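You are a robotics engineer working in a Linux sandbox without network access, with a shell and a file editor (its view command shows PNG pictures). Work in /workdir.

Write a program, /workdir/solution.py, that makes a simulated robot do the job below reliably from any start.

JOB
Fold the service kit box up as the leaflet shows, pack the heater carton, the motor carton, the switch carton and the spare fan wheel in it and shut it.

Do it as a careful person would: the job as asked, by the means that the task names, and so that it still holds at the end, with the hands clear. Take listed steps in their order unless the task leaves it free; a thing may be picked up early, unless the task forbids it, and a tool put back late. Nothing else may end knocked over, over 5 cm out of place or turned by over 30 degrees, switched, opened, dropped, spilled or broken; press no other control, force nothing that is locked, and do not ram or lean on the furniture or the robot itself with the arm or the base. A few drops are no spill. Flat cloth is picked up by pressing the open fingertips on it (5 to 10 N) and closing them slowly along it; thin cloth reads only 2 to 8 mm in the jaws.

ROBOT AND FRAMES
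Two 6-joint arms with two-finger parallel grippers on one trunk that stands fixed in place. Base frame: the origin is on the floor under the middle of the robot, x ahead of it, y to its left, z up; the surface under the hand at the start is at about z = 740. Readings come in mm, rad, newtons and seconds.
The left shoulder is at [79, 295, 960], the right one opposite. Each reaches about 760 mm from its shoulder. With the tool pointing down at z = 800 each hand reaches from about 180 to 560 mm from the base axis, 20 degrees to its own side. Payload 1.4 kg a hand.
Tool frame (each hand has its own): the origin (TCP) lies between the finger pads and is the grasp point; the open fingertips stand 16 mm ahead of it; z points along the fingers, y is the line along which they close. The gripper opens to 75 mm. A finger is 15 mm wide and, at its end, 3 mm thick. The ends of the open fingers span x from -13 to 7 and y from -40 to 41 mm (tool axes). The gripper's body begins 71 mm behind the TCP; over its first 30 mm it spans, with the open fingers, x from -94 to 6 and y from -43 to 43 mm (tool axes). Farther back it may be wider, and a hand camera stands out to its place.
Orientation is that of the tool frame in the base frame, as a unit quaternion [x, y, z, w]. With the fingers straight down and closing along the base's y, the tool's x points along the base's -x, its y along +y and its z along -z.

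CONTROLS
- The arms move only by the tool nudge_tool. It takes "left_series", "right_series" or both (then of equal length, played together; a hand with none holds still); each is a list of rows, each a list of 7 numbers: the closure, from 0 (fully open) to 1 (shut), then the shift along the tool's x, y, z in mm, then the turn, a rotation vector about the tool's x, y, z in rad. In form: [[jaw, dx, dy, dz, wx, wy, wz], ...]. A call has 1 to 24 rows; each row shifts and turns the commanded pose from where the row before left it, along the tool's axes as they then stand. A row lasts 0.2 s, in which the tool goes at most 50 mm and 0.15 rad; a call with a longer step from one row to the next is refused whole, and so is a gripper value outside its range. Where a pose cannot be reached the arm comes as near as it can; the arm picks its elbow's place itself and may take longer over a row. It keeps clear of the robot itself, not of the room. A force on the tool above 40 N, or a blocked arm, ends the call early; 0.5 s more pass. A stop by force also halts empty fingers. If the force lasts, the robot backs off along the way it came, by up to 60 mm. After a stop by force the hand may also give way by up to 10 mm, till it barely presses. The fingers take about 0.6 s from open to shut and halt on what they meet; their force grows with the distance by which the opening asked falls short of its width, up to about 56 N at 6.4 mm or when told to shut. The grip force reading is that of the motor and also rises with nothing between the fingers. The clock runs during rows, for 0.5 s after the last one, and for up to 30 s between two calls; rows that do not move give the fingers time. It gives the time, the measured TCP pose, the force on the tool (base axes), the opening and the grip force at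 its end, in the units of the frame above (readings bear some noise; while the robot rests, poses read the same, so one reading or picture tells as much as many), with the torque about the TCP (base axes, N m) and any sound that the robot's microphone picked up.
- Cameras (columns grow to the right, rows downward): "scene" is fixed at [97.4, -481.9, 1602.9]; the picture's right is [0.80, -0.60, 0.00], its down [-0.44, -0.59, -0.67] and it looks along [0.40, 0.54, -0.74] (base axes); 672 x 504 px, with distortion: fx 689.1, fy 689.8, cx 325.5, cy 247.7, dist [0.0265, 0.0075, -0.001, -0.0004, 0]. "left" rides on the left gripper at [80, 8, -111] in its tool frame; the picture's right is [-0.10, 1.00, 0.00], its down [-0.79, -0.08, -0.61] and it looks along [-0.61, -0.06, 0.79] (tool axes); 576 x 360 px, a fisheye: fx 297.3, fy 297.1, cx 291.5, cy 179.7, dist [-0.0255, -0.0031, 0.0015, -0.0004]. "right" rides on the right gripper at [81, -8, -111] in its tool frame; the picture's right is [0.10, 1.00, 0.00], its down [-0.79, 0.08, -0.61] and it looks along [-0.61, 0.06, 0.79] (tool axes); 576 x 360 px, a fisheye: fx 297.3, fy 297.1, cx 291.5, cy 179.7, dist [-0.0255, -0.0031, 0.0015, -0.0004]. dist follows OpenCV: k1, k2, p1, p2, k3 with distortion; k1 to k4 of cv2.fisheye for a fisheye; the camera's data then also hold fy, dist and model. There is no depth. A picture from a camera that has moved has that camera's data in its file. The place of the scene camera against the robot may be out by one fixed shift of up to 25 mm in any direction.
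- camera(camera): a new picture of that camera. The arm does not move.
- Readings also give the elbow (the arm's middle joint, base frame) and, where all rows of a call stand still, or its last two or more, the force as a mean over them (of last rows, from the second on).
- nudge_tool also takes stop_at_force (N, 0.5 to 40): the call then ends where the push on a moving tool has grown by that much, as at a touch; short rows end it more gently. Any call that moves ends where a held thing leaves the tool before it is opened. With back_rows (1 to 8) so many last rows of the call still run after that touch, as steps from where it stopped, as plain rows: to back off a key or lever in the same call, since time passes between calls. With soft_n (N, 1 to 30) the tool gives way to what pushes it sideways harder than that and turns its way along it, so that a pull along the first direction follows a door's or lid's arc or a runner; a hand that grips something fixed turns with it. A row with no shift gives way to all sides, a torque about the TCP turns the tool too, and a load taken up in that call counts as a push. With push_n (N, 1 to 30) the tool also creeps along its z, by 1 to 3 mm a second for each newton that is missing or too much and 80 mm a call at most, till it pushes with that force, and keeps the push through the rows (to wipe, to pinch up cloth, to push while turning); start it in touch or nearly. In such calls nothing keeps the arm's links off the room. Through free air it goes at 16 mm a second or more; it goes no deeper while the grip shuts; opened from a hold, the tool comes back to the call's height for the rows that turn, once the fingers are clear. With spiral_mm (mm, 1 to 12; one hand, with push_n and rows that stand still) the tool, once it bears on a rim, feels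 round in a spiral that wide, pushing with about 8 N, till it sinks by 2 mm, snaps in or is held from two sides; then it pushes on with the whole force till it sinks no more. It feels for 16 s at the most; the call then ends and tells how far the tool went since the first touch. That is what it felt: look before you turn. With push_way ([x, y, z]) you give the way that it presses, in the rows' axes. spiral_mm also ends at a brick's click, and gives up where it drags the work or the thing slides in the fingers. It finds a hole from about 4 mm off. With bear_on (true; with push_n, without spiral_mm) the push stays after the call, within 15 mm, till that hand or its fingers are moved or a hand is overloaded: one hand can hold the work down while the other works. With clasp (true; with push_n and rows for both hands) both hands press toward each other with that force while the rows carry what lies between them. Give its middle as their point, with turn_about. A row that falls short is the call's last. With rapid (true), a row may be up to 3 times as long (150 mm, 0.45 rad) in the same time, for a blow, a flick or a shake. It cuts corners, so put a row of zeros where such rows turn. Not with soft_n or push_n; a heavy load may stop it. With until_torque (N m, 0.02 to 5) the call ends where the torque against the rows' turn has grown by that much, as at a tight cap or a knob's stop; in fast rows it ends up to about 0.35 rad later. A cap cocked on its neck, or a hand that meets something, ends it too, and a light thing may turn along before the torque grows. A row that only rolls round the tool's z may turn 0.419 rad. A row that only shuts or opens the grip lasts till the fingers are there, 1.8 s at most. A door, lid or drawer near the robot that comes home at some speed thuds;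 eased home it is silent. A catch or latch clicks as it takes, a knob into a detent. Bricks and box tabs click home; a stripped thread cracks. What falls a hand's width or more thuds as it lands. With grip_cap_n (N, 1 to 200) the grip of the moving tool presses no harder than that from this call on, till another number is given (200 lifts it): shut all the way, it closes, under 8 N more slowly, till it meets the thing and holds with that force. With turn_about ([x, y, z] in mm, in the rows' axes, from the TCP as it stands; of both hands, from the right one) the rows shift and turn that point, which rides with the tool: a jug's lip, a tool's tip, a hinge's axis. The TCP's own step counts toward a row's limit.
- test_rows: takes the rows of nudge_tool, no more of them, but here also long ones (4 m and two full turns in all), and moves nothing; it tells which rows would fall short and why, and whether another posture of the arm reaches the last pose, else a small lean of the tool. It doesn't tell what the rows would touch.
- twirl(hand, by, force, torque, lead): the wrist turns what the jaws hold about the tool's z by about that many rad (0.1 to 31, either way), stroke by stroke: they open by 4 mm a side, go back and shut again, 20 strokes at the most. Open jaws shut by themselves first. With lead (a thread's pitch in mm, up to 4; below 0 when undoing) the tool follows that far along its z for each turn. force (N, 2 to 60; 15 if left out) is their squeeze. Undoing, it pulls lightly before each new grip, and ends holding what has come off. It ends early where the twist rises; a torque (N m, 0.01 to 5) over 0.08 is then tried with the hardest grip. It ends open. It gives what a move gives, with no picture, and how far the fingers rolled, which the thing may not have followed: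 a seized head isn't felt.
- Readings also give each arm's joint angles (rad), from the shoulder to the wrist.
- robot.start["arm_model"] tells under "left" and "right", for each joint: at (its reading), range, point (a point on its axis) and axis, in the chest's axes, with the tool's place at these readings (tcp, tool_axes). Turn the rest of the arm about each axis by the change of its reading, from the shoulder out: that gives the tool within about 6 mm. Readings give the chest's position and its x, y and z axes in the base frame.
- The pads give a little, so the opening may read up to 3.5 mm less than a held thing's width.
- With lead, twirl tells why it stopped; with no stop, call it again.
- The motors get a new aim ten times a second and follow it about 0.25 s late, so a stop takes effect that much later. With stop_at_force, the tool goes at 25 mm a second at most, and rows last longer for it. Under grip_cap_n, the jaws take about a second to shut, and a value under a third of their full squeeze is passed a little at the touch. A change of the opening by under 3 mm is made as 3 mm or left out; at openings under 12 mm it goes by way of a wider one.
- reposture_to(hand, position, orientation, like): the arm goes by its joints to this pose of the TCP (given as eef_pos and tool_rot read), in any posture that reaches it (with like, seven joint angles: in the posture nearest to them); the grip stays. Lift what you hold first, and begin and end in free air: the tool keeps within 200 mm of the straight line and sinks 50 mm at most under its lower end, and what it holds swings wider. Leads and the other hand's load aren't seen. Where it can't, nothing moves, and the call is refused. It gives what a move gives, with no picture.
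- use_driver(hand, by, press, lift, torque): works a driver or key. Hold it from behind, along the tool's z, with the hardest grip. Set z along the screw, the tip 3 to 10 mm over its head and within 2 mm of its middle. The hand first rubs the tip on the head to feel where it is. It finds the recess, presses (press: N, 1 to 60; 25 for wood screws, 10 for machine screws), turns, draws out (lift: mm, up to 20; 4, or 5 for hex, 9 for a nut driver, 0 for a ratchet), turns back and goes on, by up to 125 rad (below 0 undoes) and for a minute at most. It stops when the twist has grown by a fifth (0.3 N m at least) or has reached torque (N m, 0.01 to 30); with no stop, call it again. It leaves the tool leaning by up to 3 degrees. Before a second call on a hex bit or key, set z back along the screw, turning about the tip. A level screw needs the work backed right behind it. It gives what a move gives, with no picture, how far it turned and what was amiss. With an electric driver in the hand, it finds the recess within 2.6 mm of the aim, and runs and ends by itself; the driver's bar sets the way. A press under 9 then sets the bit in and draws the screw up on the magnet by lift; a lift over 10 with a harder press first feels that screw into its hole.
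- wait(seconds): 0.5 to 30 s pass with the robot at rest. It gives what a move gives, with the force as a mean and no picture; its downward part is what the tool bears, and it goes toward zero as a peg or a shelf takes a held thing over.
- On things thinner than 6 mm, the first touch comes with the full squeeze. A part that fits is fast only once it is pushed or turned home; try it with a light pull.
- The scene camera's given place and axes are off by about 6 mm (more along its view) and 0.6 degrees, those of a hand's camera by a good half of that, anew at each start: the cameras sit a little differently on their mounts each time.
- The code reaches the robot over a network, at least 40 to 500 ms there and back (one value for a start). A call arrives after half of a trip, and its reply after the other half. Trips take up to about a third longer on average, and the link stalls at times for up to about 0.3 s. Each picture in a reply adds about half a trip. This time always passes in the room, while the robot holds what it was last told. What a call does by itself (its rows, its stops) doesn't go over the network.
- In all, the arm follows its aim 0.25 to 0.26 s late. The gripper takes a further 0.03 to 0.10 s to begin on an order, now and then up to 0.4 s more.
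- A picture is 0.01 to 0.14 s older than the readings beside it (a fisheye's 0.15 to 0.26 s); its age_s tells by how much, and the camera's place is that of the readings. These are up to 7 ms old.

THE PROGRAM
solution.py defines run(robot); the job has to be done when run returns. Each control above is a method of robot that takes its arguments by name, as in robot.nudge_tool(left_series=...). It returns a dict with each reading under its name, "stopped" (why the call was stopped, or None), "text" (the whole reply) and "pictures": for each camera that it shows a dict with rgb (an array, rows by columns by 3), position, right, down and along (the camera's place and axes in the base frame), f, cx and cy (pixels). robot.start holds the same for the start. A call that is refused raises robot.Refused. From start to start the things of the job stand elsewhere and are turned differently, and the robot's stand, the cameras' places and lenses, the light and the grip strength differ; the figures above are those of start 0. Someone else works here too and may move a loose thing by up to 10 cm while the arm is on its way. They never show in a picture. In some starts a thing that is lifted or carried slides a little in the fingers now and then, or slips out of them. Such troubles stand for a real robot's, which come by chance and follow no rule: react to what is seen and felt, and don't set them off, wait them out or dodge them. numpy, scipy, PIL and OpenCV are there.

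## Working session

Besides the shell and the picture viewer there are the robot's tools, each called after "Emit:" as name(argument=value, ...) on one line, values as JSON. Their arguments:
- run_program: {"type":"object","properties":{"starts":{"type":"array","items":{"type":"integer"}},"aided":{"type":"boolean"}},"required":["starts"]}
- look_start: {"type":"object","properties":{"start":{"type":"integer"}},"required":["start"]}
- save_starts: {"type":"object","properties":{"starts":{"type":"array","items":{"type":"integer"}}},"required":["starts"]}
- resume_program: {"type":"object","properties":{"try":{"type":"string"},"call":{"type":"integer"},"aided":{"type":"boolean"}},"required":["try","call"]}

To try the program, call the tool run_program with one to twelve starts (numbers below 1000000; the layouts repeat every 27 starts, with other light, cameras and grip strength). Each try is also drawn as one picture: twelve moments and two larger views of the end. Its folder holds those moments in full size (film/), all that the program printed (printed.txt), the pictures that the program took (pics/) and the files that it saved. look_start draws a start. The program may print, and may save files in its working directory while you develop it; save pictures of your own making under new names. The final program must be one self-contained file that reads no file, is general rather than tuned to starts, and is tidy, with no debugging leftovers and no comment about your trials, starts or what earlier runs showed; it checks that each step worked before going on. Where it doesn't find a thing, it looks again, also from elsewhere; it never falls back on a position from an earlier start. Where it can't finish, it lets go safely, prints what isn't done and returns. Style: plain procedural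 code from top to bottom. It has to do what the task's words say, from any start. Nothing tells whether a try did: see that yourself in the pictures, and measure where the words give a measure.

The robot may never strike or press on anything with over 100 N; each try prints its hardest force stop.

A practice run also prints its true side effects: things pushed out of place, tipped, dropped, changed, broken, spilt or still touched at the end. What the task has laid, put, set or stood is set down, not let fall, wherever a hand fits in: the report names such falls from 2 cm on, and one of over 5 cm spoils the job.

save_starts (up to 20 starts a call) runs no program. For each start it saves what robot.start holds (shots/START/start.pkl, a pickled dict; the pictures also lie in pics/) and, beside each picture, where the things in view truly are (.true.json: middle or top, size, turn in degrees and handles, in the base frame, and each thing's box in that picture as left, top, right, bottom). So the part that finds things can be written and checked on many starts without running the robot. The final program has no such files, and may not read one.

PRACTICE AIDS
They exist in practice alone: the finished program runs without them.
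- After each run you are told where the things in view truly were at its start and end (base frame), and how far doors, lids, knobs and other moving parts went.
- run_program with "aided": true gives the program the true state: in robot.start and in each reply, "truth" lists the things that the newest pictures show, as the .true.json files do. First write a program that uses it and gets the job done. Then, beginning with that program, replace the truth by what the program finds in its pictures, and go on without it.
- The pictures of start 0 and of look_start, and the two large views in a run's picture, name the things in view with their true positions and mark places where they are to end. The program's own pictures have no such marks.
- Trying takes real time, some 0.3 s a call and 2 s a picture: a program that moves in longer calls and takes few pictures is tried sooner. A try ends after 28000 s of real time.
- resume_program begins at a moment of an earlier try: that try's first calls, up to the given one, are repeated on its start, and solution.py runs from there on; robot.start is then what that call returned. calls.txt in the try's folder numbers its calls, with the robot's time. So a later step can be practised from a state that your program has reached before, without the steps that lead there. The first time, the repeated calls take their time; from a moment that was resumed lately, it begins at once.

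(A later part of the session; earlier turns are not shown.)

View /workdir/runs/003_start0/film.png

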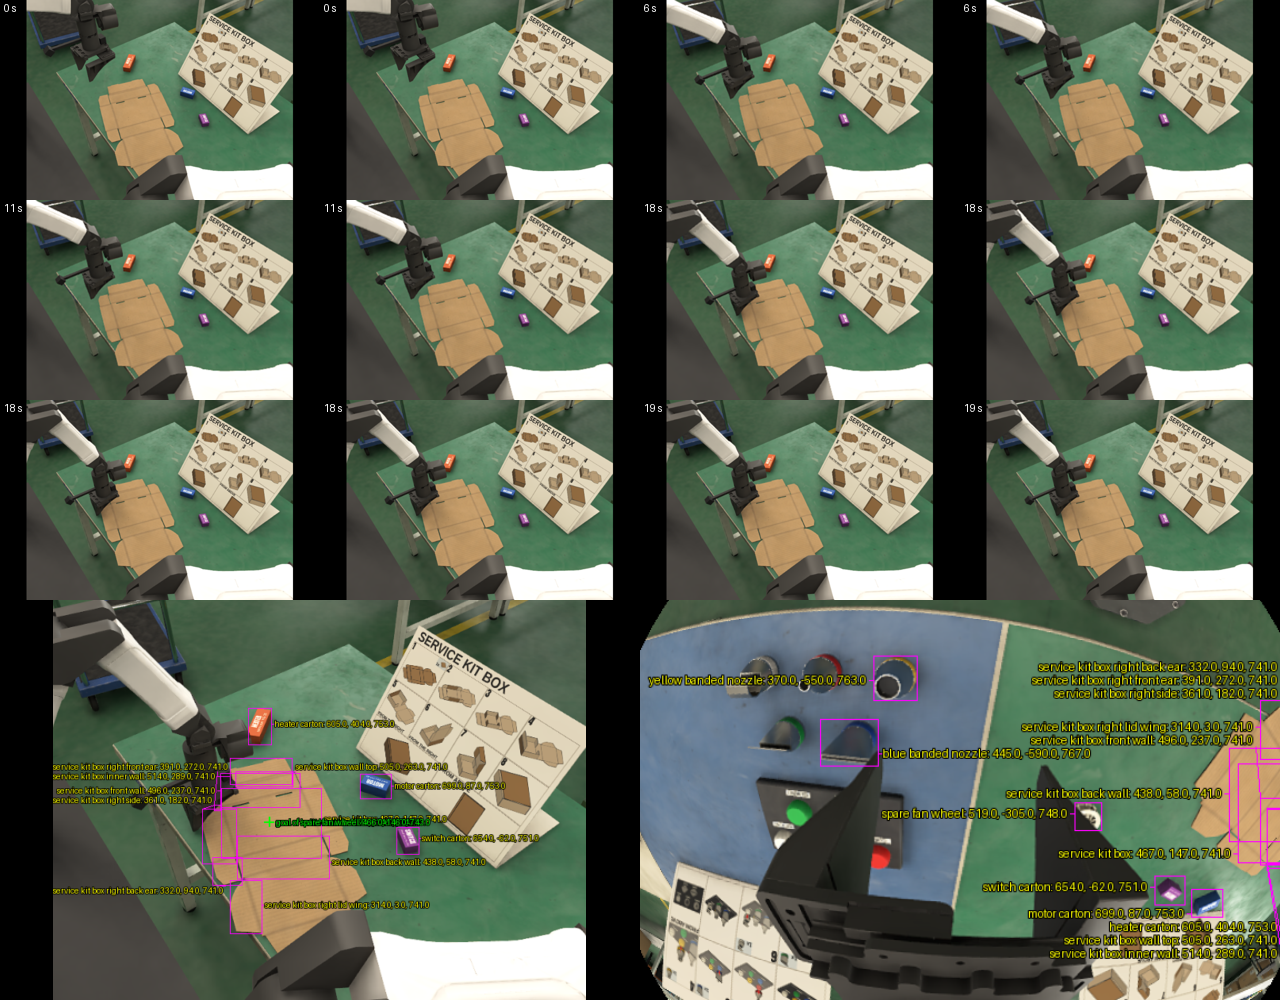

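```bash
cd /workdir; cat > dev/cam.py <<'E'
import numpy as np, cv2, json, pickle
def load(path):
    c=json.load(open(path[:-4]+'.json')); c['rgb']=cv2.imread(path)[:,:,::-1].copy()
    for k in ('position','right','down','along','dist'): c[k]=np.array(c[k],float)
    return c
def cam_R(c):
    R=np.array([c['right'],c['down'],c['along']],float).T
    u,_,v=np.linalg.svd(R); return u@v
def lens(c,q):
    d=c['dist']
    if c['model']=='fisheye':
        r=np.hypot(q[...,0],q[...,1])+1e-9; t=np.arctan2(r,q[...,2]); t2=t*t
        s=t*(1+t2*(d[0]+t2*(d[1]+t2*(d[2]+t2*d[3]))))/r
        x,y=q[...,0]*s,q[...,1]*s
    else:
        z=np.maximum(q[...,2],1e-3); a,b=q[...,0]/z,q[...,1]/z; r2=a*a+b*b
        k=1+r2*(d[0]+r2*(d[1]+r2*d[4]))
        x=a*k+2*d[2]*a*b+d[3]*(r2+2*a*a); y=b*k+d[2]*(r2+2*b*b)+2*d[3]*a*b
    return np.stack([c['cx']+c['f']*x,c['cy']+c['fy']*y],-1)
def project(c,P): return lens(c,(np.asarray(P,float)-c['position'])@cam_R(c))
def rays_cam(c,uv):
    uv=np.asarray(uv,float).reshape(-1,1,2); K=np.array([[c['f'],0,c['cx']],[0,c['fy'],c['cy']],[0,0,1]])
    if c['model']=='fisheye':
        x=(uv[:,0,0]-c['cx'])/c['f']; y=(uv[:,0,1]-c['cy'])/c['fy']; td=np.hypot(x,y)+1e-9; t=td.copy(); d=c['dist']
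        for _ in range(8):
            t2=t*t; t=td/(1+t2*(d[0]+t2*(d[1]+t2*(d[2]+t2*d[3]))))
        return np.stack([x/td*np.sin(t),y/td*np.sin(t),np.cos(t)],-1)
    n=cv2.undistortPoints(uv,K,c['dist'])[:,0]; q=np.c_[n,np.ones(len(n))]; return q/np.linalg.norm(q,axis=1)[:,None]
def on_plane(c,uv,z):
    d=rays_cam(c,uv)@cam_R(c).T; return c['position']+d*((z-c['position'][2])/d[:,2])[:,None]
def rectify(c,o,yaw,xr,yr,s=3,z=743):
    X,Y=np.meshgrid(np.arange(xr[0],xr[1],1/s),np.arange(yr[1],yr[0],-1/s))
    a=np.radians(yaw); P=np.stack([o[0]+np.cos(a)*X-np.sin(a)*Y,o[1]+np.sin(a)*X+np.cos(a)*Y,X*0+z],-1)
    uv=project(c,P).astype(np.float32)
    return cv2.remap(c['rgb'],uv[...,0],uv[...,1],cv2.INTER_CUBIC)
def save(p,im): cv2.imwrite(p,np.ascontiguousarray(im[:,:,::-1]))
E
python3 - <<'E'
import sys; sys.path.insert(0,'dev')
from cam import *
a=rectify(load('shots/22/pics/000_scene.png'),(442,-182),-14,(-170,170),(-210,320),2.5)
b=rectify(load('shots/0/pics/000_left.png'),(467,147),162,(-170,170),(-210,320),2.5)
save('v/a.png',np.hstack([a,b]))
E
```

```text
(no output)
```

View /workdir/v/a.png

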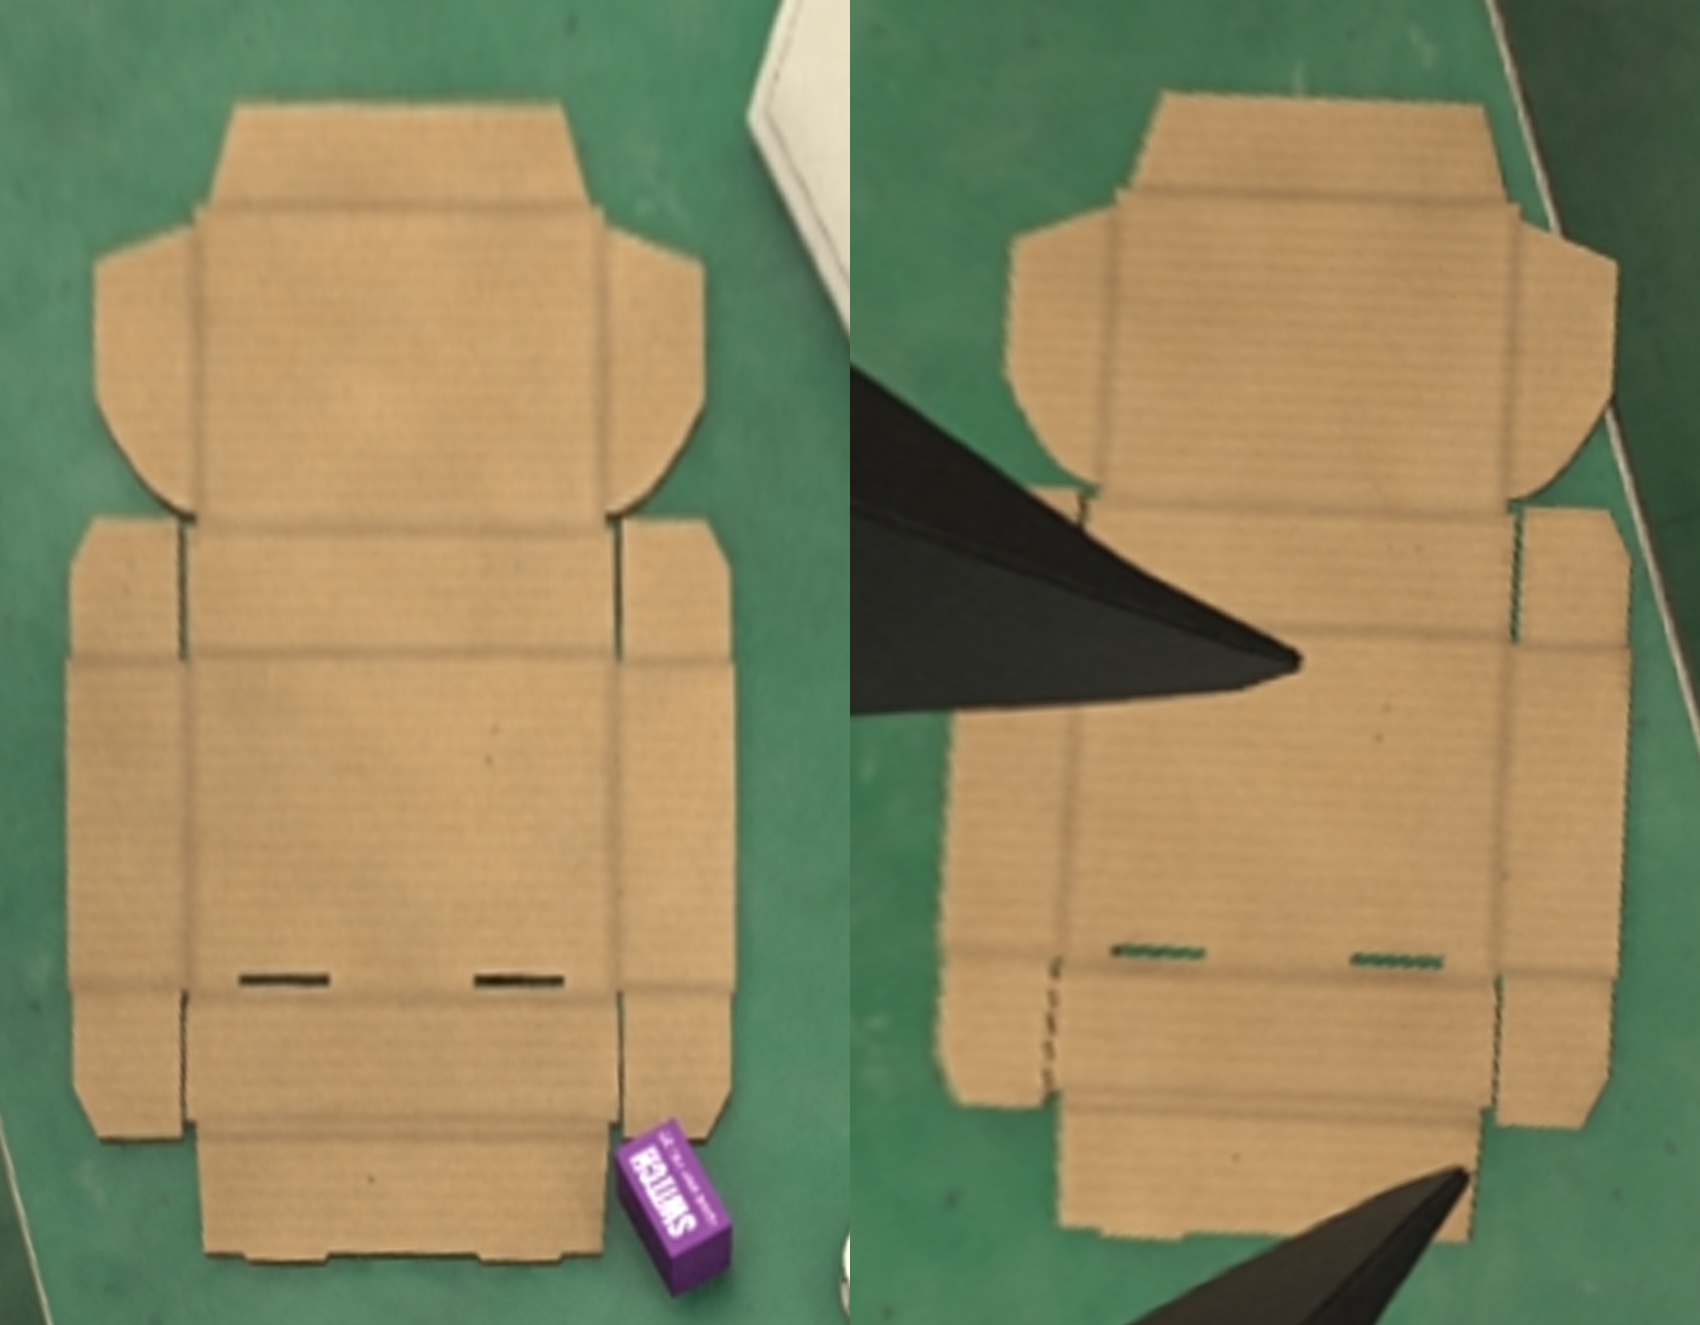

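```bash
cd /workdir; cat > dev/kin.py <<'E'
import numpy as np
from scipy.spatial.transform import Rotation as Ro
SIDE={'left':1,'right':-1}
LO=np.array([-2.58,-1.536,0.035,-1.536,-1.536,-2.059]); HI=np.array([2.58,2.059,3.054,1.536,1.536,2.059])
def unit(v):
    v=np.asarray(v,float); return v/np.linalg.norm(v)
def ik(hand,p,R):
    """joint angles (left-arm signs), reach reserve, and joint places"""
    base=np.array([60.,300.*SIDE[hand],960.])
    w=p-166.2*R[:,2]-44.4*R[:,0]-base
    yaw=np.arctan2(w[1],w[0]); e=np.array([np.cos(yaw),np.sin(yaw),0]); a=np.array([-e[1],e[0],0]); up=np.array([0,0,1.])
    z=R[:,2]; j5=np.arcsin(np.clip(z@a,-1,1)); s=np.arctan2(z@e,z[2])%(2*np.pi)
    d=np.sin(s)*e+np.cos(s)*up
    x0=np.cross(a,d)
    j6=np.arctan2(R[:,0]@np.cross(z,x0),R[:,0]@x0)
    k=w-74*d-20*e; r,h=k@e,k[2]; L=np.hypot(r,h)
    c=np.clip((L*L-264**2-252.3**2)/(2*264*252.3),-1,1); b=np.arccos(c)
    j2=np.arctan2(r,h)-np.arctan2(252.3*np.sin(b),264+252.3*c); j3=b+0.2402
    q=np.array([-yaw,j2,j3,s-j2-j3,j5,-j6])
    sh=base+20*e
    return q,516.3-L,[sh,sh+264*(np.sin(j2)*e+np.cos(j2)*up),base+w-74*d,base+w]
def margin(hand,p,R):
    q,res,_=ik(hand,p,R)
    return min(np.min(q-LO),np.min(HI-q),res/100)
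def frame(z,x):
    z=unit(z); x=np.asarray(x,float); x=unit(x-z*(x@z)); return np.array([x,np.cross(z,x),z]).T
def rot(axis,deg): return Ro.from_rotvec(unit(axis)*np.radians(deg)).as_matrix()
E
cat > dev/mot.py <<'E'
import json
class S: pass
HANDS=('left','right')
def init(robot):
    S.robot=robot; S.r=robot.start; S.log=open('log.txt','w'); S.cmd={}; S.jaw={}; S.n=0; S.truth={}
    for h in HANDS:
        S.cmd[h]=meas(h); S.jaw[h]=float(np.clip(1-S.r[h+'_opening']/75,0,1))
    keep(S.r)
def keep(r):
    if r.get('truth') is not None: S.truth={t['name'].replace('service kit box ',''):t for t in r['truth']}
def log(*a):
    print(*a,file=S.log); S.log.flush()
def meas(h): return np.array(S.r[h+'_eef_pos'],float),Ro.from_quat(S.r[h+'_tool_rot']).as_matrix()
def status(tag=''):
    T=S.truth; b=T.get('service kit box',{})
    ang=' '.join(f"{''.join(w[0] for w in n.split())}={t['now']:.0f}" for n,t in T.items() if 'now' in t and abs(t['now'])>0.4)
    hs=' '.join(f"{h[0]}:{np.round(meas(h)[0]).astype(int).tolist()} e{np.round(meas(h)[0]-S.cmd[h][0]).astype(int).tolist()} F{np.round(S.r[h+'_force']).astype(int).tolist()} o{S.r[h+'_opening']:.0f}" for h in HANDS).replace(', ',',')
    log(f"#{S.n} {tag} {hs} | {b.get('centre')} {b.get('yaw')} t{b.get('tilt')} {ang}"+(f" STOP {S.r['stopped'][:60]}" if S.r['stopped'] else '')+''.join(' SOUND '+l for l in S.r['text'].split('\n') if 'sound' in l or 'click' in l or 'heard' in l))
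def go(tag='',step=25,turn=0.12,**kw):
    """kw: left/right = list of (p,R[,jaw]); other keys go to nudge_tool"""
    ways={h:kw.pop(h) for h in HANDS if h in kw}
    ways={h:([w] if isinstance(w,tuple) else w) for h,w in ways.items() if w is not None}
    m=max(len(w) for w in ways.values()); rows={h:[] for h in ways}; poses={h:[] for h in ways}
    cur={h:(*S.cmd[h],S.jaw[h]) for h in ways}
    for i in range(m):
        seg={}; n=1
        for h,w in ways.items():
            t=w[min(i,len(w)-1)]; p,R,j=cur[h]
            t=(np.array(t[0],float) if t[0] is not None else p,t[1] if t[1] is not None else R,t[2] if len(t)>2 else j)
            v=Ro.from_matrix(R.T@t[1]).as_rotvec(); seg[h]=(t,v)
            n=max(n,int(np.ceil(np.linalg.norm(t[0]-p)/step-1e-6)),int(np.ceil(np.linalg.norm(v)/turn-1e-6)))
        for h,(t,v) in seg.items():
            p,R,j=cur[h]; Rk=R
            for k in range(1,n+1):
                rows[h].append([float(x) for x in (j+(t[2]-j)*k/n,*(Rk.T@(t[0]-p)/n),*(v/n))]); Rk=R@Ro.from_rotvec(v*k/n).as_matrix()
                poses[h].append((p+(t[0]-p)*k/n,Rk))
            cur[h]=t
    for h in ways:
        mg=min(margin(h,*q) for q in poses[h])
        if mg<0.02: log('   MARGIN',tag,h,round(mg,2),np.round(ik(h,*min(poses[h],key=lambda q:margin(h,*q)))[0],2))
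    N=len(next(iter(rows.values())))
    for a in range(0,N,24):
        S.r=S.robot.nudge_tool(**{h+'_series':rows[h][a:a+24] for h in ways},**kw); S.n+=1; keep(S.r)
        for h in ways:
            e=min(a+24,N)-1; S.cmd[h]=poses[h][e]; S.jaw[h]=rows[h][e][0]
            if S.r['stopped'] or 'push_n' in kw: S.cmd[h]=(meas(h)[0],S.cmd[h][1] if np.linalg.norm(Ro.from_matrix(S.cmd[h][1].T@meas(h)[1]).as_rotvec())<0.04 else meas(h)[1])
        if S.r['stopped']: break
    status(tag); return S.r['stopped']
def pic(c):
    r=S.robot.camera(camera=c); S.n+=1; keep(r); return r['pictures'][c]
def wait(s=0.5,tag='wait'):
    S.r=S.robot.wait(seconds=s); S.n+=1; keep(S.r); status(tag)
def boxframe():
    b=S.truth['service kit box']; return np.array([b['centre'][0],b['centre'][1],740.]),rot([0,0,1],b['yaw'])
UP=np.array([0,0,1.])
def tipat(p,R,off=(0,0,16)): return (np.asarray(p,float)-R@np.array(off,float),R)
def touch(h,depth=30,f=6,d=-UP,step=3):
    return go('touch',step=step,stop_at_force=f,**{h:(S.cmd[h][0]+np.asarray(d)*depth,None)})
def rel(h,d,tag='rel',**kw): return go(tag,**{h:(S.cmd[h][0]+np.asarray(d,float),None)},**kw)
E
cat > dev/mk.sh <<'E'
#!/bin/bash
cd /workdir; cat dev/kin.py dev/cam.py dev/mot.py $@ > solution.py; python3 -c "import ast;ast.parse(open('solution.py').read())"
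E
chmod +x dev/mk.sh
cat > dev/e1.py <<'E'
def run(robot):
    init(robot)
    o,B=boxframe(); W=lambda x,y,z=0:o+B@np.array([x,y,z],float)
    # gripper pictures
    RL=frame([0.3,0,-1],[-1,0,0])
    go('look',left=(np.array([420,90,830.]),frame([0,0,-1],[-1,0,0]),0.5), right=(np.array([400,-60,830.]),frame([0.3,0.8,-0.7],[0,0,1])))
    pic('right'); pic('left')
    go('look',left=(np.array([420,90,830.]),frame([0,0,-1],[0,1,0]),0.5))
    pic('right')
    go('look',left=(None,None,1.0))
    pic('right'); pic('left')
    # hold with the right hand, lift the near side with the left
    RR=frame([0.3,0.5,-1],[-1,-1,0])
    inward=B@np.array([-1.,0,0])
    RL=frame(inward*0.7-UP,-inward+UP)
    RL=frame(inward*0.7-UP,[0,1,0])
    go('over',left=(*tipat(W(145,-20,60),RL),1.0), right=(*tipat(W(-10,40,60),RR),1.0))
    go('over',left=(*tipat(W(145,-20,15),RL),1.0), right=(*tipat(W(-10,40,15),RR),1.0))
    touch('right'); rel('right',[0,0,-5]); touch('left'); rel('left',[0,0,-1])
    pic('left'); pic('right')
    for i in range(8):
        rel('left',inward*3)
    pic('left'); pic('right')
    for i in range(5):
        rel('left',UP*3+inward*0.5)
    pic('left'); pic('right')
    for i in range(8):
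        rel('left',UP*3+inward*5)
    pic('left'); pic('right')
    rel('left',-inward*50+UP*30)
    wait(3)
E
dev/mk.sh dev/e1.py; python3 - <<'E'
import sys,pickle; sys.path.insert(0,'dev')
from kin import *
for s in (0,7,22):
    d=pickle.load(open(f'shots/{s}/start.pkl','rb'))
    for h in SIDE: print(np.round(ik(h,np.array(d[h+'_eef_pos']),Ro.from_quat(d[h+'_tool_rot']).as_matrix())[0],3),d[h+'_joint angles'])
E
```

```text
[ 0.246  0.185  1.63   1.327 -0.006  0.246] [0.246, 0.183, 0.0, 1.63, 1.326, 1.564, 0.246]
[ 0.49   0.449  1.393  1.284 -0.014  0.491] [-0.49, 0.449, 0.0, 1.393, 1.285, 1.585, -0.49]
[-0.802  0.417  1.429  1.285  0.015 -0.8  ] [-0.803, 0.417, 0.0, 1.429, 1.286, 1.585, -0.801]
[-0.633  0.441  1.399  1.304 -0.    -0.631] [0.634, 0.44, 0.0, 1.4, 1.304, 1.571, 0.632]
[0.75  0.263 1.522 1.355 0.004 0.748] [0.75, 0.262, 0.0, 1.522, 1.356, 1.574, 0.75]
[ 0.788  0.071  1.623  1.436 -0.011  0.786] [-0.789, 0.072, 0.0, 1.621, 1.436, 1.581, -0.789]
```

Emit:
run_program(starts=[5], aided=true)

```text
start 5: the program ran to its end; ended at 44 s after 45 calls; force stops 0; side effects: none; picture: runs/004_start5/film.png
truly, at the start (base frame, mm): service kit box middle [423.0, 6.0, 741.0], turned 172.0 degrees; heater carton middle [442.0, 275.0, 753.0], turned 2.0 degrees; service kit box inside top [422.0, 4.0, 743.0], turned 172.0 degrees; motor carton middle [692.0, 149.0, 753.0], turned -20.0 degrees; switch carton middle [465.0, -357.0, 751.0], turned -180.0 degrees; spare fan wheel middle [513.0, -282.0, 748.0], turned -163.0 degrees; service kit box right side middle [312.0, 20.0, 741.0], turned to 0.0 degrees (shut 90.0, open 0.0); service kit box right front ear middle [325.0, 114.0, 741.0], turned to -0.0 degrees (shut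 90.0, open 0.0); service kit box right lid wing middle [299.0, -165.0, 741.0], turned to 0.0 degrees (shut 90.0, open 0.0); service kit box right back ear middle [300.0, -72.0, 741.0], turned to 0.0 degrees (shut 90.0, open 0.0); service kit box lid middle [399.0, -175.0, 741.0], turned to -0.0 degrees (shut 90.0, open 0.0); service kit box back wall middle [410.0, -87.0, 741.0], turned to -0.0 degrees (shut 90.0, open 0.0); service kit box front wall middle [435.0, 99.0, 741.0], turned to -0.0 degrees (shut 90.0, open 0.0); service kit box wall top middle [439.0, 126.0, 741.0], turned to -0.0 degrees (shut 90.0, open 0.0); service kit box lid flap middle [388.0, -258.0, 741.0], turned to 0.0 degrees (shut 90.0, open 0.0); service kit box inner wall middle [442.0, 153.0, 741.0], turned to -0.0 degrees (shut 90.0, open 0.0)
truly, at the end (base frame, mm): service kit box middle [423.0, 6.0, 741.0], turned 172.0 degrees; heater carton middle [442.0, 275.0, 753.0], turned 2.0 degrees; service kit box inside top [422.0, 4.0, 743.0], turned 172.0 degrees; motor carton middle [692.0, 149.0, 753.0], turned -20.0 degrees; switch carton middle [465.0, -357.0, 751.0], turned -180.0 degrees; spare fan wheel middle [513.0, -282.0, 748.0], turned -163.0 degrees; service kit box back wall middle [410.0, -87.0, 741.0], turned to -0.0 degrees (shut 90.0, open 0.0); service kit box right side middle [312.0, 20.0, 741.0], turned to 0.0 degrees (shut 90.0, open 0.0); service kit box right back ear middle [300.0, -72.0, 741.0], turned to 0.0 degrees (shut 90.0, open 0.0); service kit box left back ear middle [520.0, -101.0, 741.0], turned to 0.0 degrees (shut 90.0, open 0.0); service kit box lid middle [399.0, -175.0, 741.0], turned to -0.0 degrees (shut 90.0, open 0.0); service kit box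 left side middle [533.0, -9.0, 741.0], turned to 0.0 degrees (shut 90.0, open 0.0); service kit box right front ear middle [325.0, 114.0, 741.0], turned to -0.0 degrees (shut 90.0, open 0.0); service kit box right lid wing middle [299.0, -165.0, 741.0], turned to 0.0 degrees (shut 90.0, open 0.0); service kit box front wall middle [435.0, 99.0, 741.0], turned to -0.0 degrees (shut 90.0, open 0.0); service kit box left lid wing middle [498.0, -191.0, 741.0], turned to 0.0 degrees (shut 90.0, open 0.0)
truly, parts that move: service kit box right side turns from 90 (shut) to 0 (open) degrees: 0 at the start, 0 to 0 on the way, 0 at the end; service kit box right front ear turns from 90 (shut) to 0 (open) degrees: -0 at the start, -0 to -0 on the way, -0 at the end; service kit box right lid wing turns from 90 (shut) to 0 (open) degrees: 0 at the start, 0 to 0 on the way, 0 at the end; service kit box right back ear turns from 90 (shut) to 0 (open) degrees: 0 at the start, 0 to 0 on the way, 0 at the end; service kit box lid turns from 90 (shut) to 0 (open) degrees: -0 at the start, -0 to -0 on the way, -0 at the end; service kit box back wall turns from 90 (shut) to 0 (open) degrees: -0 at the start, -0 to -0 on the way, -0 at the end; service kit box front wall turns from 90 (shut) to 0 (open) degrees: -0 at the start, -0 to -0 on the way, -0 at the end; service kit box wall top turns from 90 (shut) to 0 (open) degrees: -0 at the start, -0 to -0 on the way, -0 at the end
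```

```bash
cd /workdir; cat > dev/sheet.py <<'E'
import sys,glob,cv2,numpy as np,os
# sheet.py run cols scale [pattern or indices...]
d=sorted(glob.glob(f'/workdir/runs/{int(sys.argv[1]):03d}_*'))[0]; cols=int(sys.argv[2]); sc=float(sys.argv[3])
fs=[f for f in sorted(glob.glob(d+'/pics/*.png'),key=lambda f:int(os.path.basename(f).split('_')[0])) if not os.path.basename(f).startswith('000')]
if len(sys.argv)>4:
    a=sys.argv[4]
    if a=='film': fs=sorted(glob.glob(d+'/film/*.png')); a=sys.argv[5] if len(sys.argv)>5 else ':'
    if a in('left','right','scene'): fs=[f for f in fs if a in os.path.basename(f)]; a=sys.argv[5] if len(sys.argv)>5 else ':'
    fs=eval(f'fs[{a}]') if ':' in a else [fs[int(i)] for i in a.split(',')]
ims=[]
for f in fs:
    im=cv2.imread(f); im=cv2.resize(im,None,fx=sc,fy=sc,interpolation=cv2.INTER_AREA if sc<1 else cv2.INTER_CUBIC)
    im=(255*(im/255.)**0.75).astype(np.uint8)
    cv2.putText(im,os.path.basename(f)[:-4],(5,16),0,0.55,(0,255,255),2); ims.append(im)
h=max(i.shape[0] for i in ims); w=max(i.shape[1] for i in ims)
W=np.zeros((h*((len(ims)+cols-1)//cols),w*cols,3),np.uint8)
for k,i in enumerate(ims): W[h*(k//cols):h*(k//cols)+i.shape[0],w*(k%cols):w*(k%cols)+i.shape[1]]=i
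cv2.imwrite('/workdir/v/s.png',W); print(len(fs),W.shape)
E
ls runs/004*; cat runs/004*/log.txt | cut -c1-170; python3 dev/sheet.py 4 3 1 0:9
```

```text
calls.txt
film
film.png
log.txt
pics
printed.txt
solution.py
   MARGIN look right -0.41 [-0.32  0.52  2.44 -0.46  0.65 -2.47]
#1 look l:[400,89,851] e[-20,-1,21] F[-2,2,1] o42 r:[389,-74,857] e[-11,-14,27] F[-3,0,1] o75 | [423.0, 6.0, 741.0] 172.0 t0 
#4 look l:[403,90,847] e[-17,0,17] F[3,-2,0] o37 r:[389,-73,857] e[-11,-13,27] F[0,-1,2] o75 | [423.0, 6.0, 741.0] 172.0 t0 
#6 look l:[402,90,847] e[-18,0,17] F[2,-1,0] o0 r:[389,-73,857] e[-11,-13,27] F[0,-1,0] o75 | [423.0, 6.0, 741.0] 172.0 t0 
   MARGIN over right -0.27 [-0.3   0.53  2.39 -0.39  0.66 -2.33]
#9 over l:[256,45,832] e[-17,-2,19] F[2,-3,0] o0 r:[406,-51,836] e[-17,-9,22] F[4,3,0] o0 | [423.0, 6.0, 741.0] 172.0 t0 
#10 over l:[255,45,788] e[-18,-2,20] F[0,1,2] o0 r:[411,-53,796] e[-12,-11,28] F[-5,-1,2] o0 | [423.0, 6.0, 741.0] 172.0 t0 
#11 touch l:[255,45,789] e[-18,-2,20] F[1,1,1] o0 r:[414,-58,767] e[-9,-16,28] F[-4,-1,2] o0 | [423.0, 6.0, 741.0] 172.0 t0 
#12 rel l:[255,45,788] e[-18,-2,20] F[0,0,1] o0 r:[414,-58,762] e[-9,-16,28] F[0,0,1] o0 | [423.0, 6.0, 741.0] 172.0 t0 
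#13 touch l:[254,45,777] e[-19,-2,39] F[-1,2,3] o0 r:[414,-58,762] e[-9,-16,28] F[0,1,1] o0 | [423.0, 6.0, 741.0] 172.0 t0 
#14 rel l:[255,46,776] e[-18,-2,39] F[0,0,2] o0 r:[414,-58,762] e[-9,-16,28] F[0,0,1] o0 | [423.0, 6.0, 741.0] 172.0 t0 
#17 rel l:[257,47,776] e[-19,0,39] F[0,1,1] o0 r:[414,-58,762] e[-9,-16,28] F[0,0,0] o0 | [423.0, 6.0, 741.0] 172.0 t0 
#18 rel l:[259,48,775] e[-20,1,38] F[-1,1,-1] o0 r:[414,-58,762] e[-9,-16,28] F[1,0,0] o0 | [423.0, 6.0, 741.0] 172.0 t0 
#19 rel l:[263,46,776] e[-19,0,39] F[0,1,1] o0 r:[414,-58,762] e[-9,-16,28] F[0,0,0] o0 | [423.0, 6.0, 741.0] 172.0 t0 
#20 rel l:[266,46,776] e[-19,0,39] F[-1,4,2] o0 r:[414,-58,762] e[-9,-17,28] F[0,0,1] o0 | [423.0, 6.0, 741.0] 172.0 t0 
#21 rel l:[269,45,776] e[-19,0,39] F[0,1,1] o0 r:[414,-58,762] e[-9,-17,28] F[1,-1,0] o0 | [423.0, 6.0, 741.0] 172.0 t0 
#22 rel l:[272,46,776] e[-19,1,39] F[-1,1,1] o0 r:[414,-58,762] e[-9,-17,28] F[-1,0,0] o0 | [423.0, 6.0, 741.0] 172.0 t0 
#23 rel l:[275,45,776] e[-19,1,39] F[-1,0,1] o0 r:[414,-58,762] e[-9,-17,28] F[0,0,0] o0 | [423.0, 6.0, 741.0] 172.0 t0 
#24 rel l:[278,45,776] e[-19,1,39] F[0,1,0] o0 r:[414,-59,762] e[-9,-17,28] F[0,0,0] o0 | [423.0, 6.0, 741.0] 172.0 t0 
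#27 rel l:[278,45,776] e[-19,1,36] F[0,-1,-2] o0 r:[414,-59,762] e[-9,-17,28] F[1,0,1] o0 | [423.0, 6.0, 741.0] 172.0 t0 
#28 rel l:[279,46,778] e[-19,2,35] F[-1,0,0] o0 r:[414,-59,762] e[-9,-17,28] F[0,0,0] o0 | [423.0, 6.0, 741.0] 172.0 t0 
#29 rel l:[280,45,782] e[-19,1,35] F[0,0,-1] o0 r:[414,-59,762] e[-9,-17,28] F[0,0,1] o0 | [423.0, 6.0, 741.0] 172.0 t0 
#30 rel l:[280,45,785] e[-19,1,36] F[0,1,-1] o0 r:[414,-59,762] e[-9,-17,28] F[-1,0,0] o0 | [423.0, 6.0, 741.0] 172.0 t0 
#31 rel l:[280,45,787] e[-19,1,35] F[0,0,-2] o0 r:[414,-59,762] e[-9,-17,28] F[0,0,1] o0 | [423.0, 6.0, 741.0] 172.0 t0 
#34 rel l:[285,44,791] e[-19,1,35] F[0,0,-1] o0 r:[414,-59,762] e[-9,-17,28] F[1,1,1] o0 | [423.0, 6.0, 741.0] 172.0 t0 
#35 rel l:[290,44,794] e[-19,2,35] F[-1,0,-2] o0 r:[414,-59,762] e[-9,-17,28] F[1,1,1] o0 | [423.0, 6.0, 741.0] 172.0 t0 
#36 rel l:[295,42,797] e[-20,0,35] F[0,0,-1] o0 r:[414,-59,762] e[-9,-17,28] F[1,0,0] o0 | [423.0, 6.0, 741.0] 172.0 t0 
#37 rel l:[300,42,799] e[-19,1,35] F[-1,1,-1] o0 r:[414,-59,761] e[-9,-17,28] F[0,0,1] o0 | [423.0, 6.0, 741.0] 172.0 t0 
#38 rel l:[305,40,802] e[-20,0,35] F[0,-4,-2] o0 r:[414,-59,761] e[-9,-17,28] F[0,0,1] o0 | [423.0, 6.0, 741.0] 172.0 t0 
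#39 rel l:[310,40,806] e[-19,1,35] F[-1,0,0] o0 r:[414,-59,761] e[-9,-17,28] F[0,-1,0] o0 | [423.0, 6.0, 741.0] 172.0 t0 
#40 rel l:[315,39,809] e[-19,0,36] F[1,-4,-3] o0 r:[414,-59,761] e[-9,-17,28] F[0,0,1] o0 | [423.0, 6.0, 741.0] 172.0 t0 
#41 rel l:[319,38,811] e[-20,0,35] F[-1,0,-1] o0 r:[414,-59,761] e[-9,-17,28] F[0,0,0] o0 | [423.0, 6.0, 741.0] 172.0 t0 
#44 rel l:[271,42,843] e[-19,-3,37] F[0,-2,-1] o0 r:[414,-59,762] e[-9,-17,28] F[0,0,0] o0 | [423.0, 6.0, 741.0] 172.0 t0 
#45 wait l:[271,42,843] e[-19,-3,36] F[1,0,0] o0 r:[414,-59,762] e[-9,-17,28] F[0,0,1] o0 | [423.0, 6.0, 741.0] 172.0 t0 
9 (1080, 1728, 3)
```

View /workdir/v/s.png

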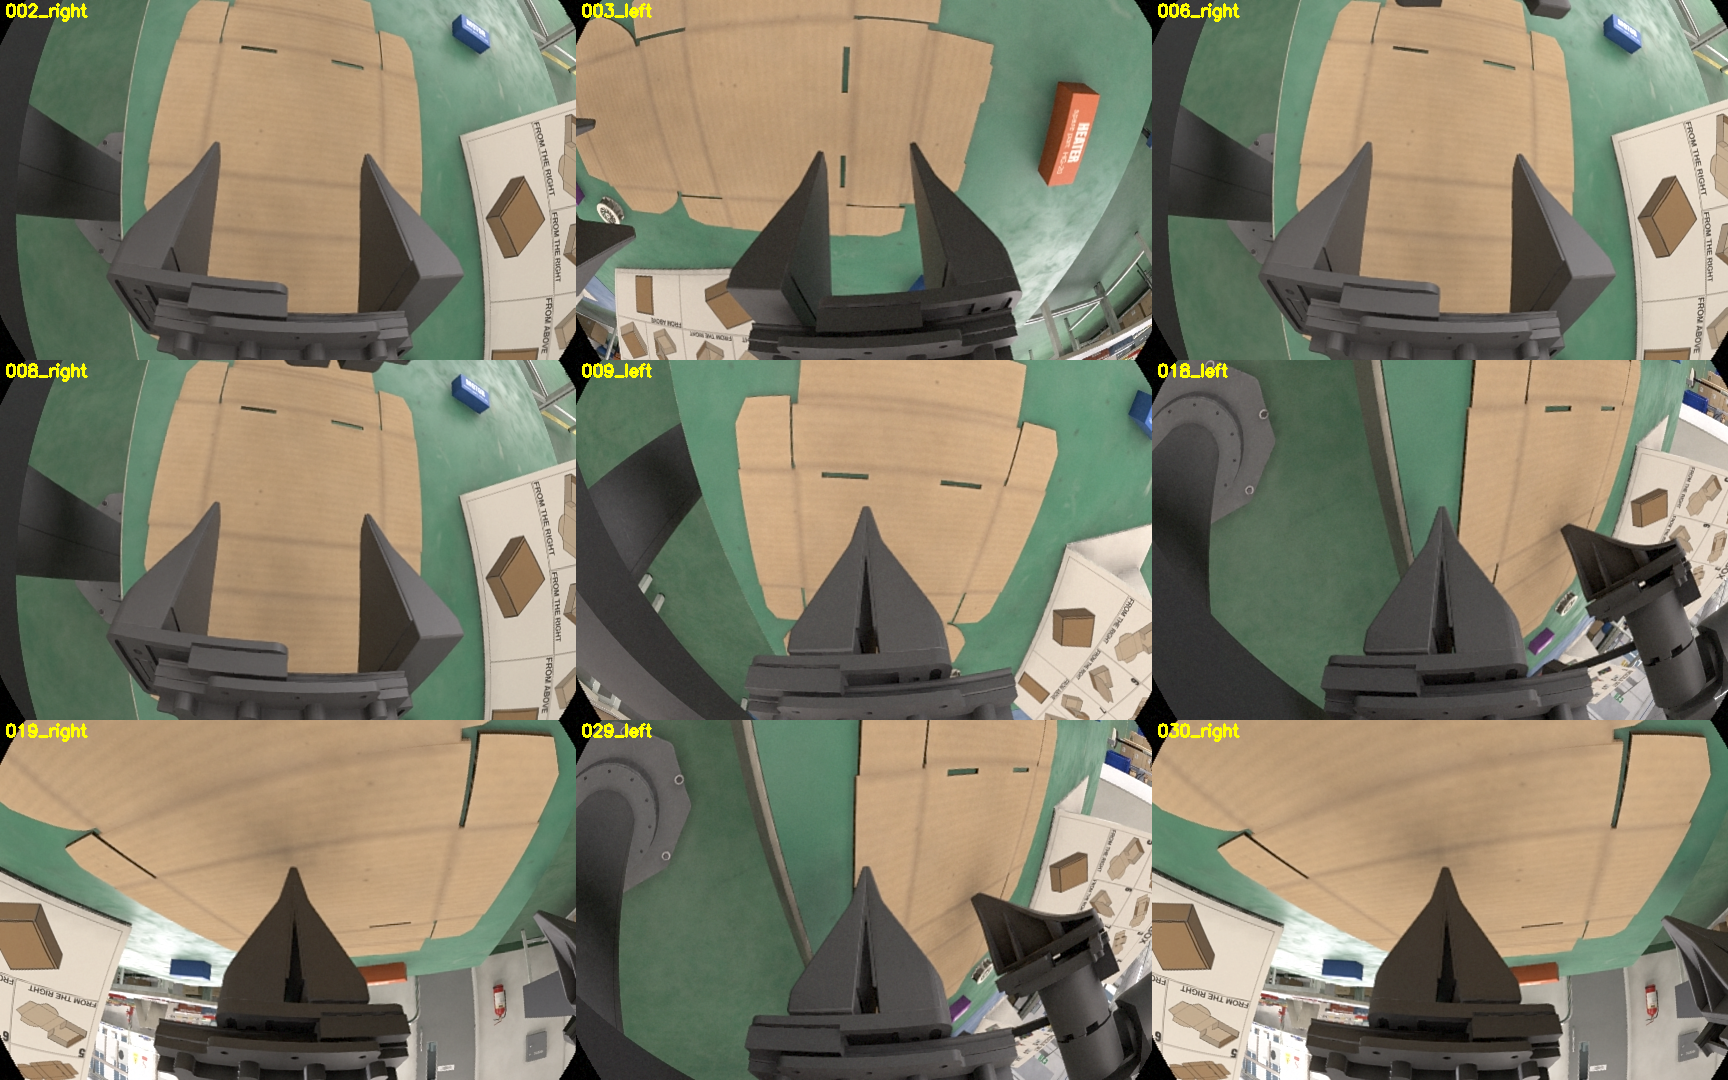

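```bash
cd /workdir; python3 - <<'E'
s=open('dev/mot.py').read()
s=s.replace("""+''.join(' SOUND '+l for l in S.r['text'].split('\\n') if 'sound' in l or 'click' in l or 'heard' in l))""","""+''.join('\\n      >> '+l for l in extra()))""")
s=s.replace("def status(","""def extra(): return [l for l in S.r['text'].split('\\n') if not l.startswith(('time_s','left_','right_','chest','left joints allow','right joints allow','stopped in row'))]
def status(""")
s=s.replace("if S.r['stopped'] or 'push_n' in kw:","if S.r['stopped'] or 'push_n' in kw or 'short' in S.r['text']:")
open('dev/mot.py','w').write(s)
E
cat > dev/e1.py <<'E'
def run(robot):
    init(robot)
    o,B=boxframe(); W=lambda x,y,z=0:o+B@np.array([x,y,z],float)
    RR=frame([0.3,0.3,-1],[-1,-0.6,0])
    inward=B@np.array([-1.,0,0])
    RL=frame(inward*0.4-UP,[-0.3,1,0])
    RL=frame(inward*0.4-UP,np.cross(UP,inward))
    go('over',left=(*tipat(W(145,-20,100),RL),1.0), right=(*tipat(W(-10,40,100),RR),1.0))
    go('over',left=(*tipat(W(145,-20,15),RL),1.0), right=(*tipat(W(-10,40,15),RR),1.0))
    touch('right'); rel('right',[0,0,-5]); touch('left'); rel('left',[0,0,-1])
    pic('left'); pic('right')
    for i in range(6):
        rel('left',inward*3)
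    pic('left'); pic('right')
    for i in range(5):
        rel('left',UP*3+inward*0.5)
    pic('left'); pic('right')
    for i in range(6):
        rel('left',UP*4+inward*7)
    pic('left'); pic('right')
    rel('left',-inward*50+UP*30)
    wait(3)
E
dev/mk.sh dev/e1.py
```

```text
(no output)
```

Emit:
run_program(starts=[5], aided=true)

```text
start 5: the program ran to its end; ended at 31 s after 33 calls; force stops 0; side effects: svc box is still touched; picture: runs/005_start5/film.png
truly, at the start (base frame, mm): service kit box middle [423.0, 6.0, 741.0], turned 172.0 degrees; heater carton middle [442.0, 275.0, 753.0], turned 2.0 degrees; service kit box inside top [422.0, 4.0, 743.0], turned 172.0 degrees; motor carton middle [692.0, 149.0, 753.0], turned -20.0 degrees; switch carton middle [465.0, -357.0, 751.0], turned -180.0 degrees; spare fan wheel middle [513.0, -282.0, 748.0], turned -163.0 degrees; service kit box right side middle [312.0, 20.0, 741.0], turned to 0.0 degrees (shut 90.0, open 0.0); service kit box right front ear middle [325.0, 114.0, 741.0], turned to -0.0 degrees (shut 90.0, open 0.0); service kit box right lid wing middle [299.0, -165.0, 741.0], turned to 0.0 degrees (shut 90.0, open 0.0); service kit box right back ear middle [300.0, -72.0, 741.0], turned to 0.0 degrees (shut 90.0, open 0.0); service kit box lid middle [399.0, -175.0, 741.0], turned to -0.0 degrees (shut 90.0, open 0.0); service kit box back wall middle [410.0, -87.0, 741.0], turned to -0.0 degrees (shut 90.0, open 0.0); service kit box front wall middle [435.0, 99.0, 741.0], turned to -0.0 degrees (shut 90.0, open 0.0); service kit box wall top middle [439.0, 126.0, 741.0], turned to -0.0 degrees (shut 90.0, open 0.0); service kit box lid flap middle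 [388.0, -258.0, 741.0], turned to 0.0 degrees (shut 90.0, open 0.0); service kit box inner wall middle [442.0, 153.0, 741.0], turned to -0.0 degrees (shut 90.0, open 0.0)
truly, at the end (base frame, mm): service kit box middle [428.0, 5.0, 742.0], turned 171.0 degrees; heater carton middle [442.0, 275.0, 753.0], turned 2.0 degrees; service kit box inside top [428.0, 3.0, 743.0], turned 171.0 degrees; motor carton middle [692.0, 149.0, 753.0], turned -20.0 degrees; switch carton middle [465.0, -357.0, 751.0], turned -180.0 degrees; spare fan wheel middle [513.0, -282.0, 748.0], turned -163.0 degrees; service kit box back wall middle [414.0, -88.0, 741.0], turned to -0.0 degrees (shut 90.0, open 0.0); service kit box right side middle [318.0, 22.0, 742.0], turned to 0.0 degrees (shut 90.0, open 0.0); service kit box right front ear middle [333.0, 116.0, 742.0], turned to 0.0 degrees (shut 90.0, open 0.0); service kit box left side middle [538.0, -12.0, 742.0], turned to 0.0 degrees (shut 90.0, open 0.0); service kit box left back ear middle [524.0, -104.0, 742.0], turned to 0.0 degrees (shut 90.0, open 0.0); service kit box right back ear middle [304.0, -70.0, 742.0], turned to 0.0 degrees (shut 90.0, open 0.0); service kit box lid middle [401.0, -175.0, 741.0], turned to 0.0 degrees (shut 90.0, open 0.0); service kit box front wall middle [442.0, 98.0, 742.0], turned to 0.0 degrees (shut 90.0, open 0.0); service kit box wall top middle [447.0, 125.0, 742.0], turned to -0.0 degrees (shut 90.0, open 0.0); service kit box left lid wing middle [499.0, -193.0, 742.0], turned to 0.0 degrees (shut 90.0, open 0.0)
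truly, parts that move: service kit box right side turns from 90 (shut) to 0 (open) degrees: 0 at the start, 0 to 0 on the way, 0 at the end; service kit box right front ear turns from 90 (shut) to 0 (open) degrees: -0 at the start, -0 to -0 on the way, 0 at the end; service kit box right lid wing turns from 90 (shut) to 0 (open) degrees: 0 at the start, 0 to 0 on the way, 0 at the end; service kit box right back ear turns from 90 (shut) to 0 (open) degrees: 0 at the start, 0 to 0 on the way, 0 at the end; service kit box lid turns from 90 (shut) to 0 (open) degrees: -0 at the start, -0 to -0 on the way, 0 at the end; service kit box back wall turns from 90 (shut) to 0 (open) degrees: -0 at the start, -0 to -0 on the way, -0 at the end; service kit box front wall turns from 90 (shut) to 0 (open) degrees: -0 at the start, -0 to -0 on the way, 0 at the end; service kit box wall top turns from 90 (shut) to 0 (open) degrees: -0 at the start, -0 to -0 on the way, -0 at the end
```

```bash
cd /workdir; cat $(ls -d runs/* | tail -1)/log.txt | cut -c1-250
```

```text
#1 over l:[277,47,855] e[0,1,0] F[1,-2,2] o0 r:[424,-42,858] e[1,-2,3] F[-5,-3,1] o0 | [423.0, 6.0, 741.0] 172.0 t0 
#2 over l:[276,46,772] e[0,-1,3] F[-1,4,2] o0 r:[424,-40,773] e[1,-1,3] F[0,0,2] o0 | [423.0, 6.0, 741.0] 172.0 t0 
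#3 touch l:[276,46,772] e[0,-1,3] F[0,1,0] o0 r:[425,-40,758] e[0,0,0] F[3,2,0] o0 | [423.0, 6.0, 741.0] 172.0 t0  STOP stopped in row 9 (right hand): the force on the tool changed
#4 rel l:[276,46,772] e[0,-1,3] F[0,0,0] o0 r:[424,-39,757] e[0,0,4] F[-3,-3,2] o0 | [423.0, 6.0, 741.0] 172.0 t0 
#5 touch l:[276,46,757] e[0,0,0] F[0,0,0] o0 r:[425,-40,758] e[0,0,5] F[-1,0,1] o0 | [423.0, 6.0, 741.0] 172.0 t0  STOP stopped in row 8 (left hand): the force on the tool changed 
#6 rel l:[276,45,757] e[0,0,1] F[-1,0,0] o0 r:[425,-40,758] e[0,0,5] F[-1,-1,0] o0 | [423.0, 6.0, 741.0] 172.0 t0 
#9 rel l:[278,46,757] e[-1,1,1] F[0,2,2] o0 r:[425,-40,758] e[0,0,5] F[0,-1,0] o0 | [423.0, 6.0, 741.0] 172.0 t0 
#10 rel l:[282,45,757] e[0,0,1] F[-2,3,1] o0 r:[425,-40,758] e[0,0,5] F[0,-1,0] o0 | [423.0, 6.0, 741.0] 172.0 t0 
#11 rel l:[285,45,757] e[0,0,1] F[-1,0,0] o0 r:[425,-40,758] e[0,0,5] F[-1,-1,1] o0 | [423.0, 6.0, 741.0] 172.0 t0 
#12 rel l:[286,44,756] e[-2,0,1] F[-4,3,2] o0 r:[425,-40,758] e[0,0,5] F[0,0,0] o0 | [423.0, 6.0, 742.0] 172.0 t0 
#13 rel l:[286,44,757] e[-4,0,1] F[-2,1,1] o0 r:[425,-40,758] e[0,0,5] F[0,0,1] o0 | [423.0, 6.0, 741.0] 172.0 t0 
#14 rel l:[290,45,757] e[-4,1,1] F[-1,1,1] o0 r:[425,-40,758] e[0,0,5] F[0,-1,0] o0 | [426.0, 5.0, 741.0] 172.0 t0 
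#17 rel l:[291,46,757] e[-3,2,-2] F[0,0,-1] o0 r:[425,-40,758] e[0,0,5] F[0,0,0] o0 | [427.0, 5.0, 742.0] 171.0 t0 
#18 rel l:[292,46,758] e[-2,3,-4] F[0,-1,-4] o0 r:[425,-40,758] e[0,0,5] F[0,0,0] o0 | [428.0, 5.0, 742.0] 171.0 t0 
#19 rel l:[293,45,762] e[-2,2,-3] F[0,0,-1] o0 r:[425,-40,758] e[0,0,5] F[0,0,0] o0 | [428.0, 5.0, 742.0] 171.0 t0 
#20 rel l:[294,44,764] e[-2,1,-3] F[1,-1,-1] o0 r:[425,-40,758] e[0,0,5] F[0,0,0] o0 | [428.0, 5.0, 742.0] 171.0 t0 
#21 rel l:[294,44,767] e[-2,1,-4] F[-1,0,-2] o0 r:[425,-40,758] e[0,0,5] F[0,-1,1] o0 | [428.0, 5.0, 742.0] 171.0 t0 
#24 rel l:[302,44,772] e[-1,2,-3] F[0,0,-1] o0 r:[425,-40,758] e[0,0,5] F[0,0,0] o0 | [428.0, 5.0, 742.0] 171.0 t0 
#25 rel l:[309,43,776] e[-1,2,-3] F[-1,-1,-2] o0 r:[425,-40,758] e[0,0,5] F[0,-1,-1] o0 | [428.0, 5.0, 742.0] 171.0 t0 
#26 rel l:[317,42,781] e[0,1,-2] F[1,1,-2] o0 r:[425,-40,758] e[0,0,5] F[0,0,0] o0 | [428.0, 5.0, 742.0] 171.0 t0 
#27 rel l:[323,40,785] e[-1,1,-2] F[1,-2,-1] o0 r:[425,-40,758] e[0,0,5] F[0,-1,0] o0 | [428.0, 5.0, 742.0] 171.0 t0 
#28 rel l:[330,38,790] e[0,0,-1] F[-1,1,0] o0 r:[425,-40,758] e[0,0,5] F[-1,-1,1] o0 | [428.0, 5.0, 742.0] 171.0 t0 
#29 rel l:[338,37,794] e[0,0,0] F[-1,1,0] o0 r:[425,-40,758] e[0,0,5] F[0,0,0] o0 | [428.0, 5.0, 742.0] 171.0 t0 
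#32 rel l:[289,43,823] e[1,-2,-1] F[2,-2,-1] o0 r:[425,-40,758] e[0,0,5] F[0,1,0] o0 | [428.0, 5.0, 742.0] 171.0 t0 
#33 wait l:[289,43,823] e[1,-2,-2] F[1,-1,0] o0 r:[425,-40,758] e[0,0,5] F[-1,0,0] o0 | [428.0, 5.0, 742.0] 171.0 t0 
```

```bash
cd /workdir; python3 - <<'E'
import cv2,numpy as np,glob
fs=sorted(glob.glob('runs/005*/pics/0[0-9][0-9]_*.png'))[3:]
print(fs)
a=cv2.imread(fs[2]); b=cv2.imread(fs[3]); c=cv2.imread('runs/004_start5/pics/018_left.png'); d=cv2.imread('shots/18/pics/000_scene.png'); e=cv2.imread('shots/21/pics/000_scene.png')
g=lambda im:(255*(im/255.)**0.55).astype(np.uint8)
r=lambda im:cv2.resize(g(im),(800,500),interpolation=cv2.INTER_CUBIC)
cv2.imwrite('v/a.png',np.vstack([np.hstack([r(a),r(b)]),np.hstack([r(c[140:290,336:576]),r(e[40:210,280:552])])]))
E
```

```text
['runs/005_start5/pics/008_left.png', 'runs/005_start5/pics/009_right.png', 'runs/005_start5/pics/017_left.png', 'runs/005_start5/pics/018_right.png', 'runs/005_start5/pics/025_left.png', 'runs/005_start5/pics/026_right.png', 'runs/005_start5/pics/034_left.png', 'runs/005_start5/pics/035_right.png']
```

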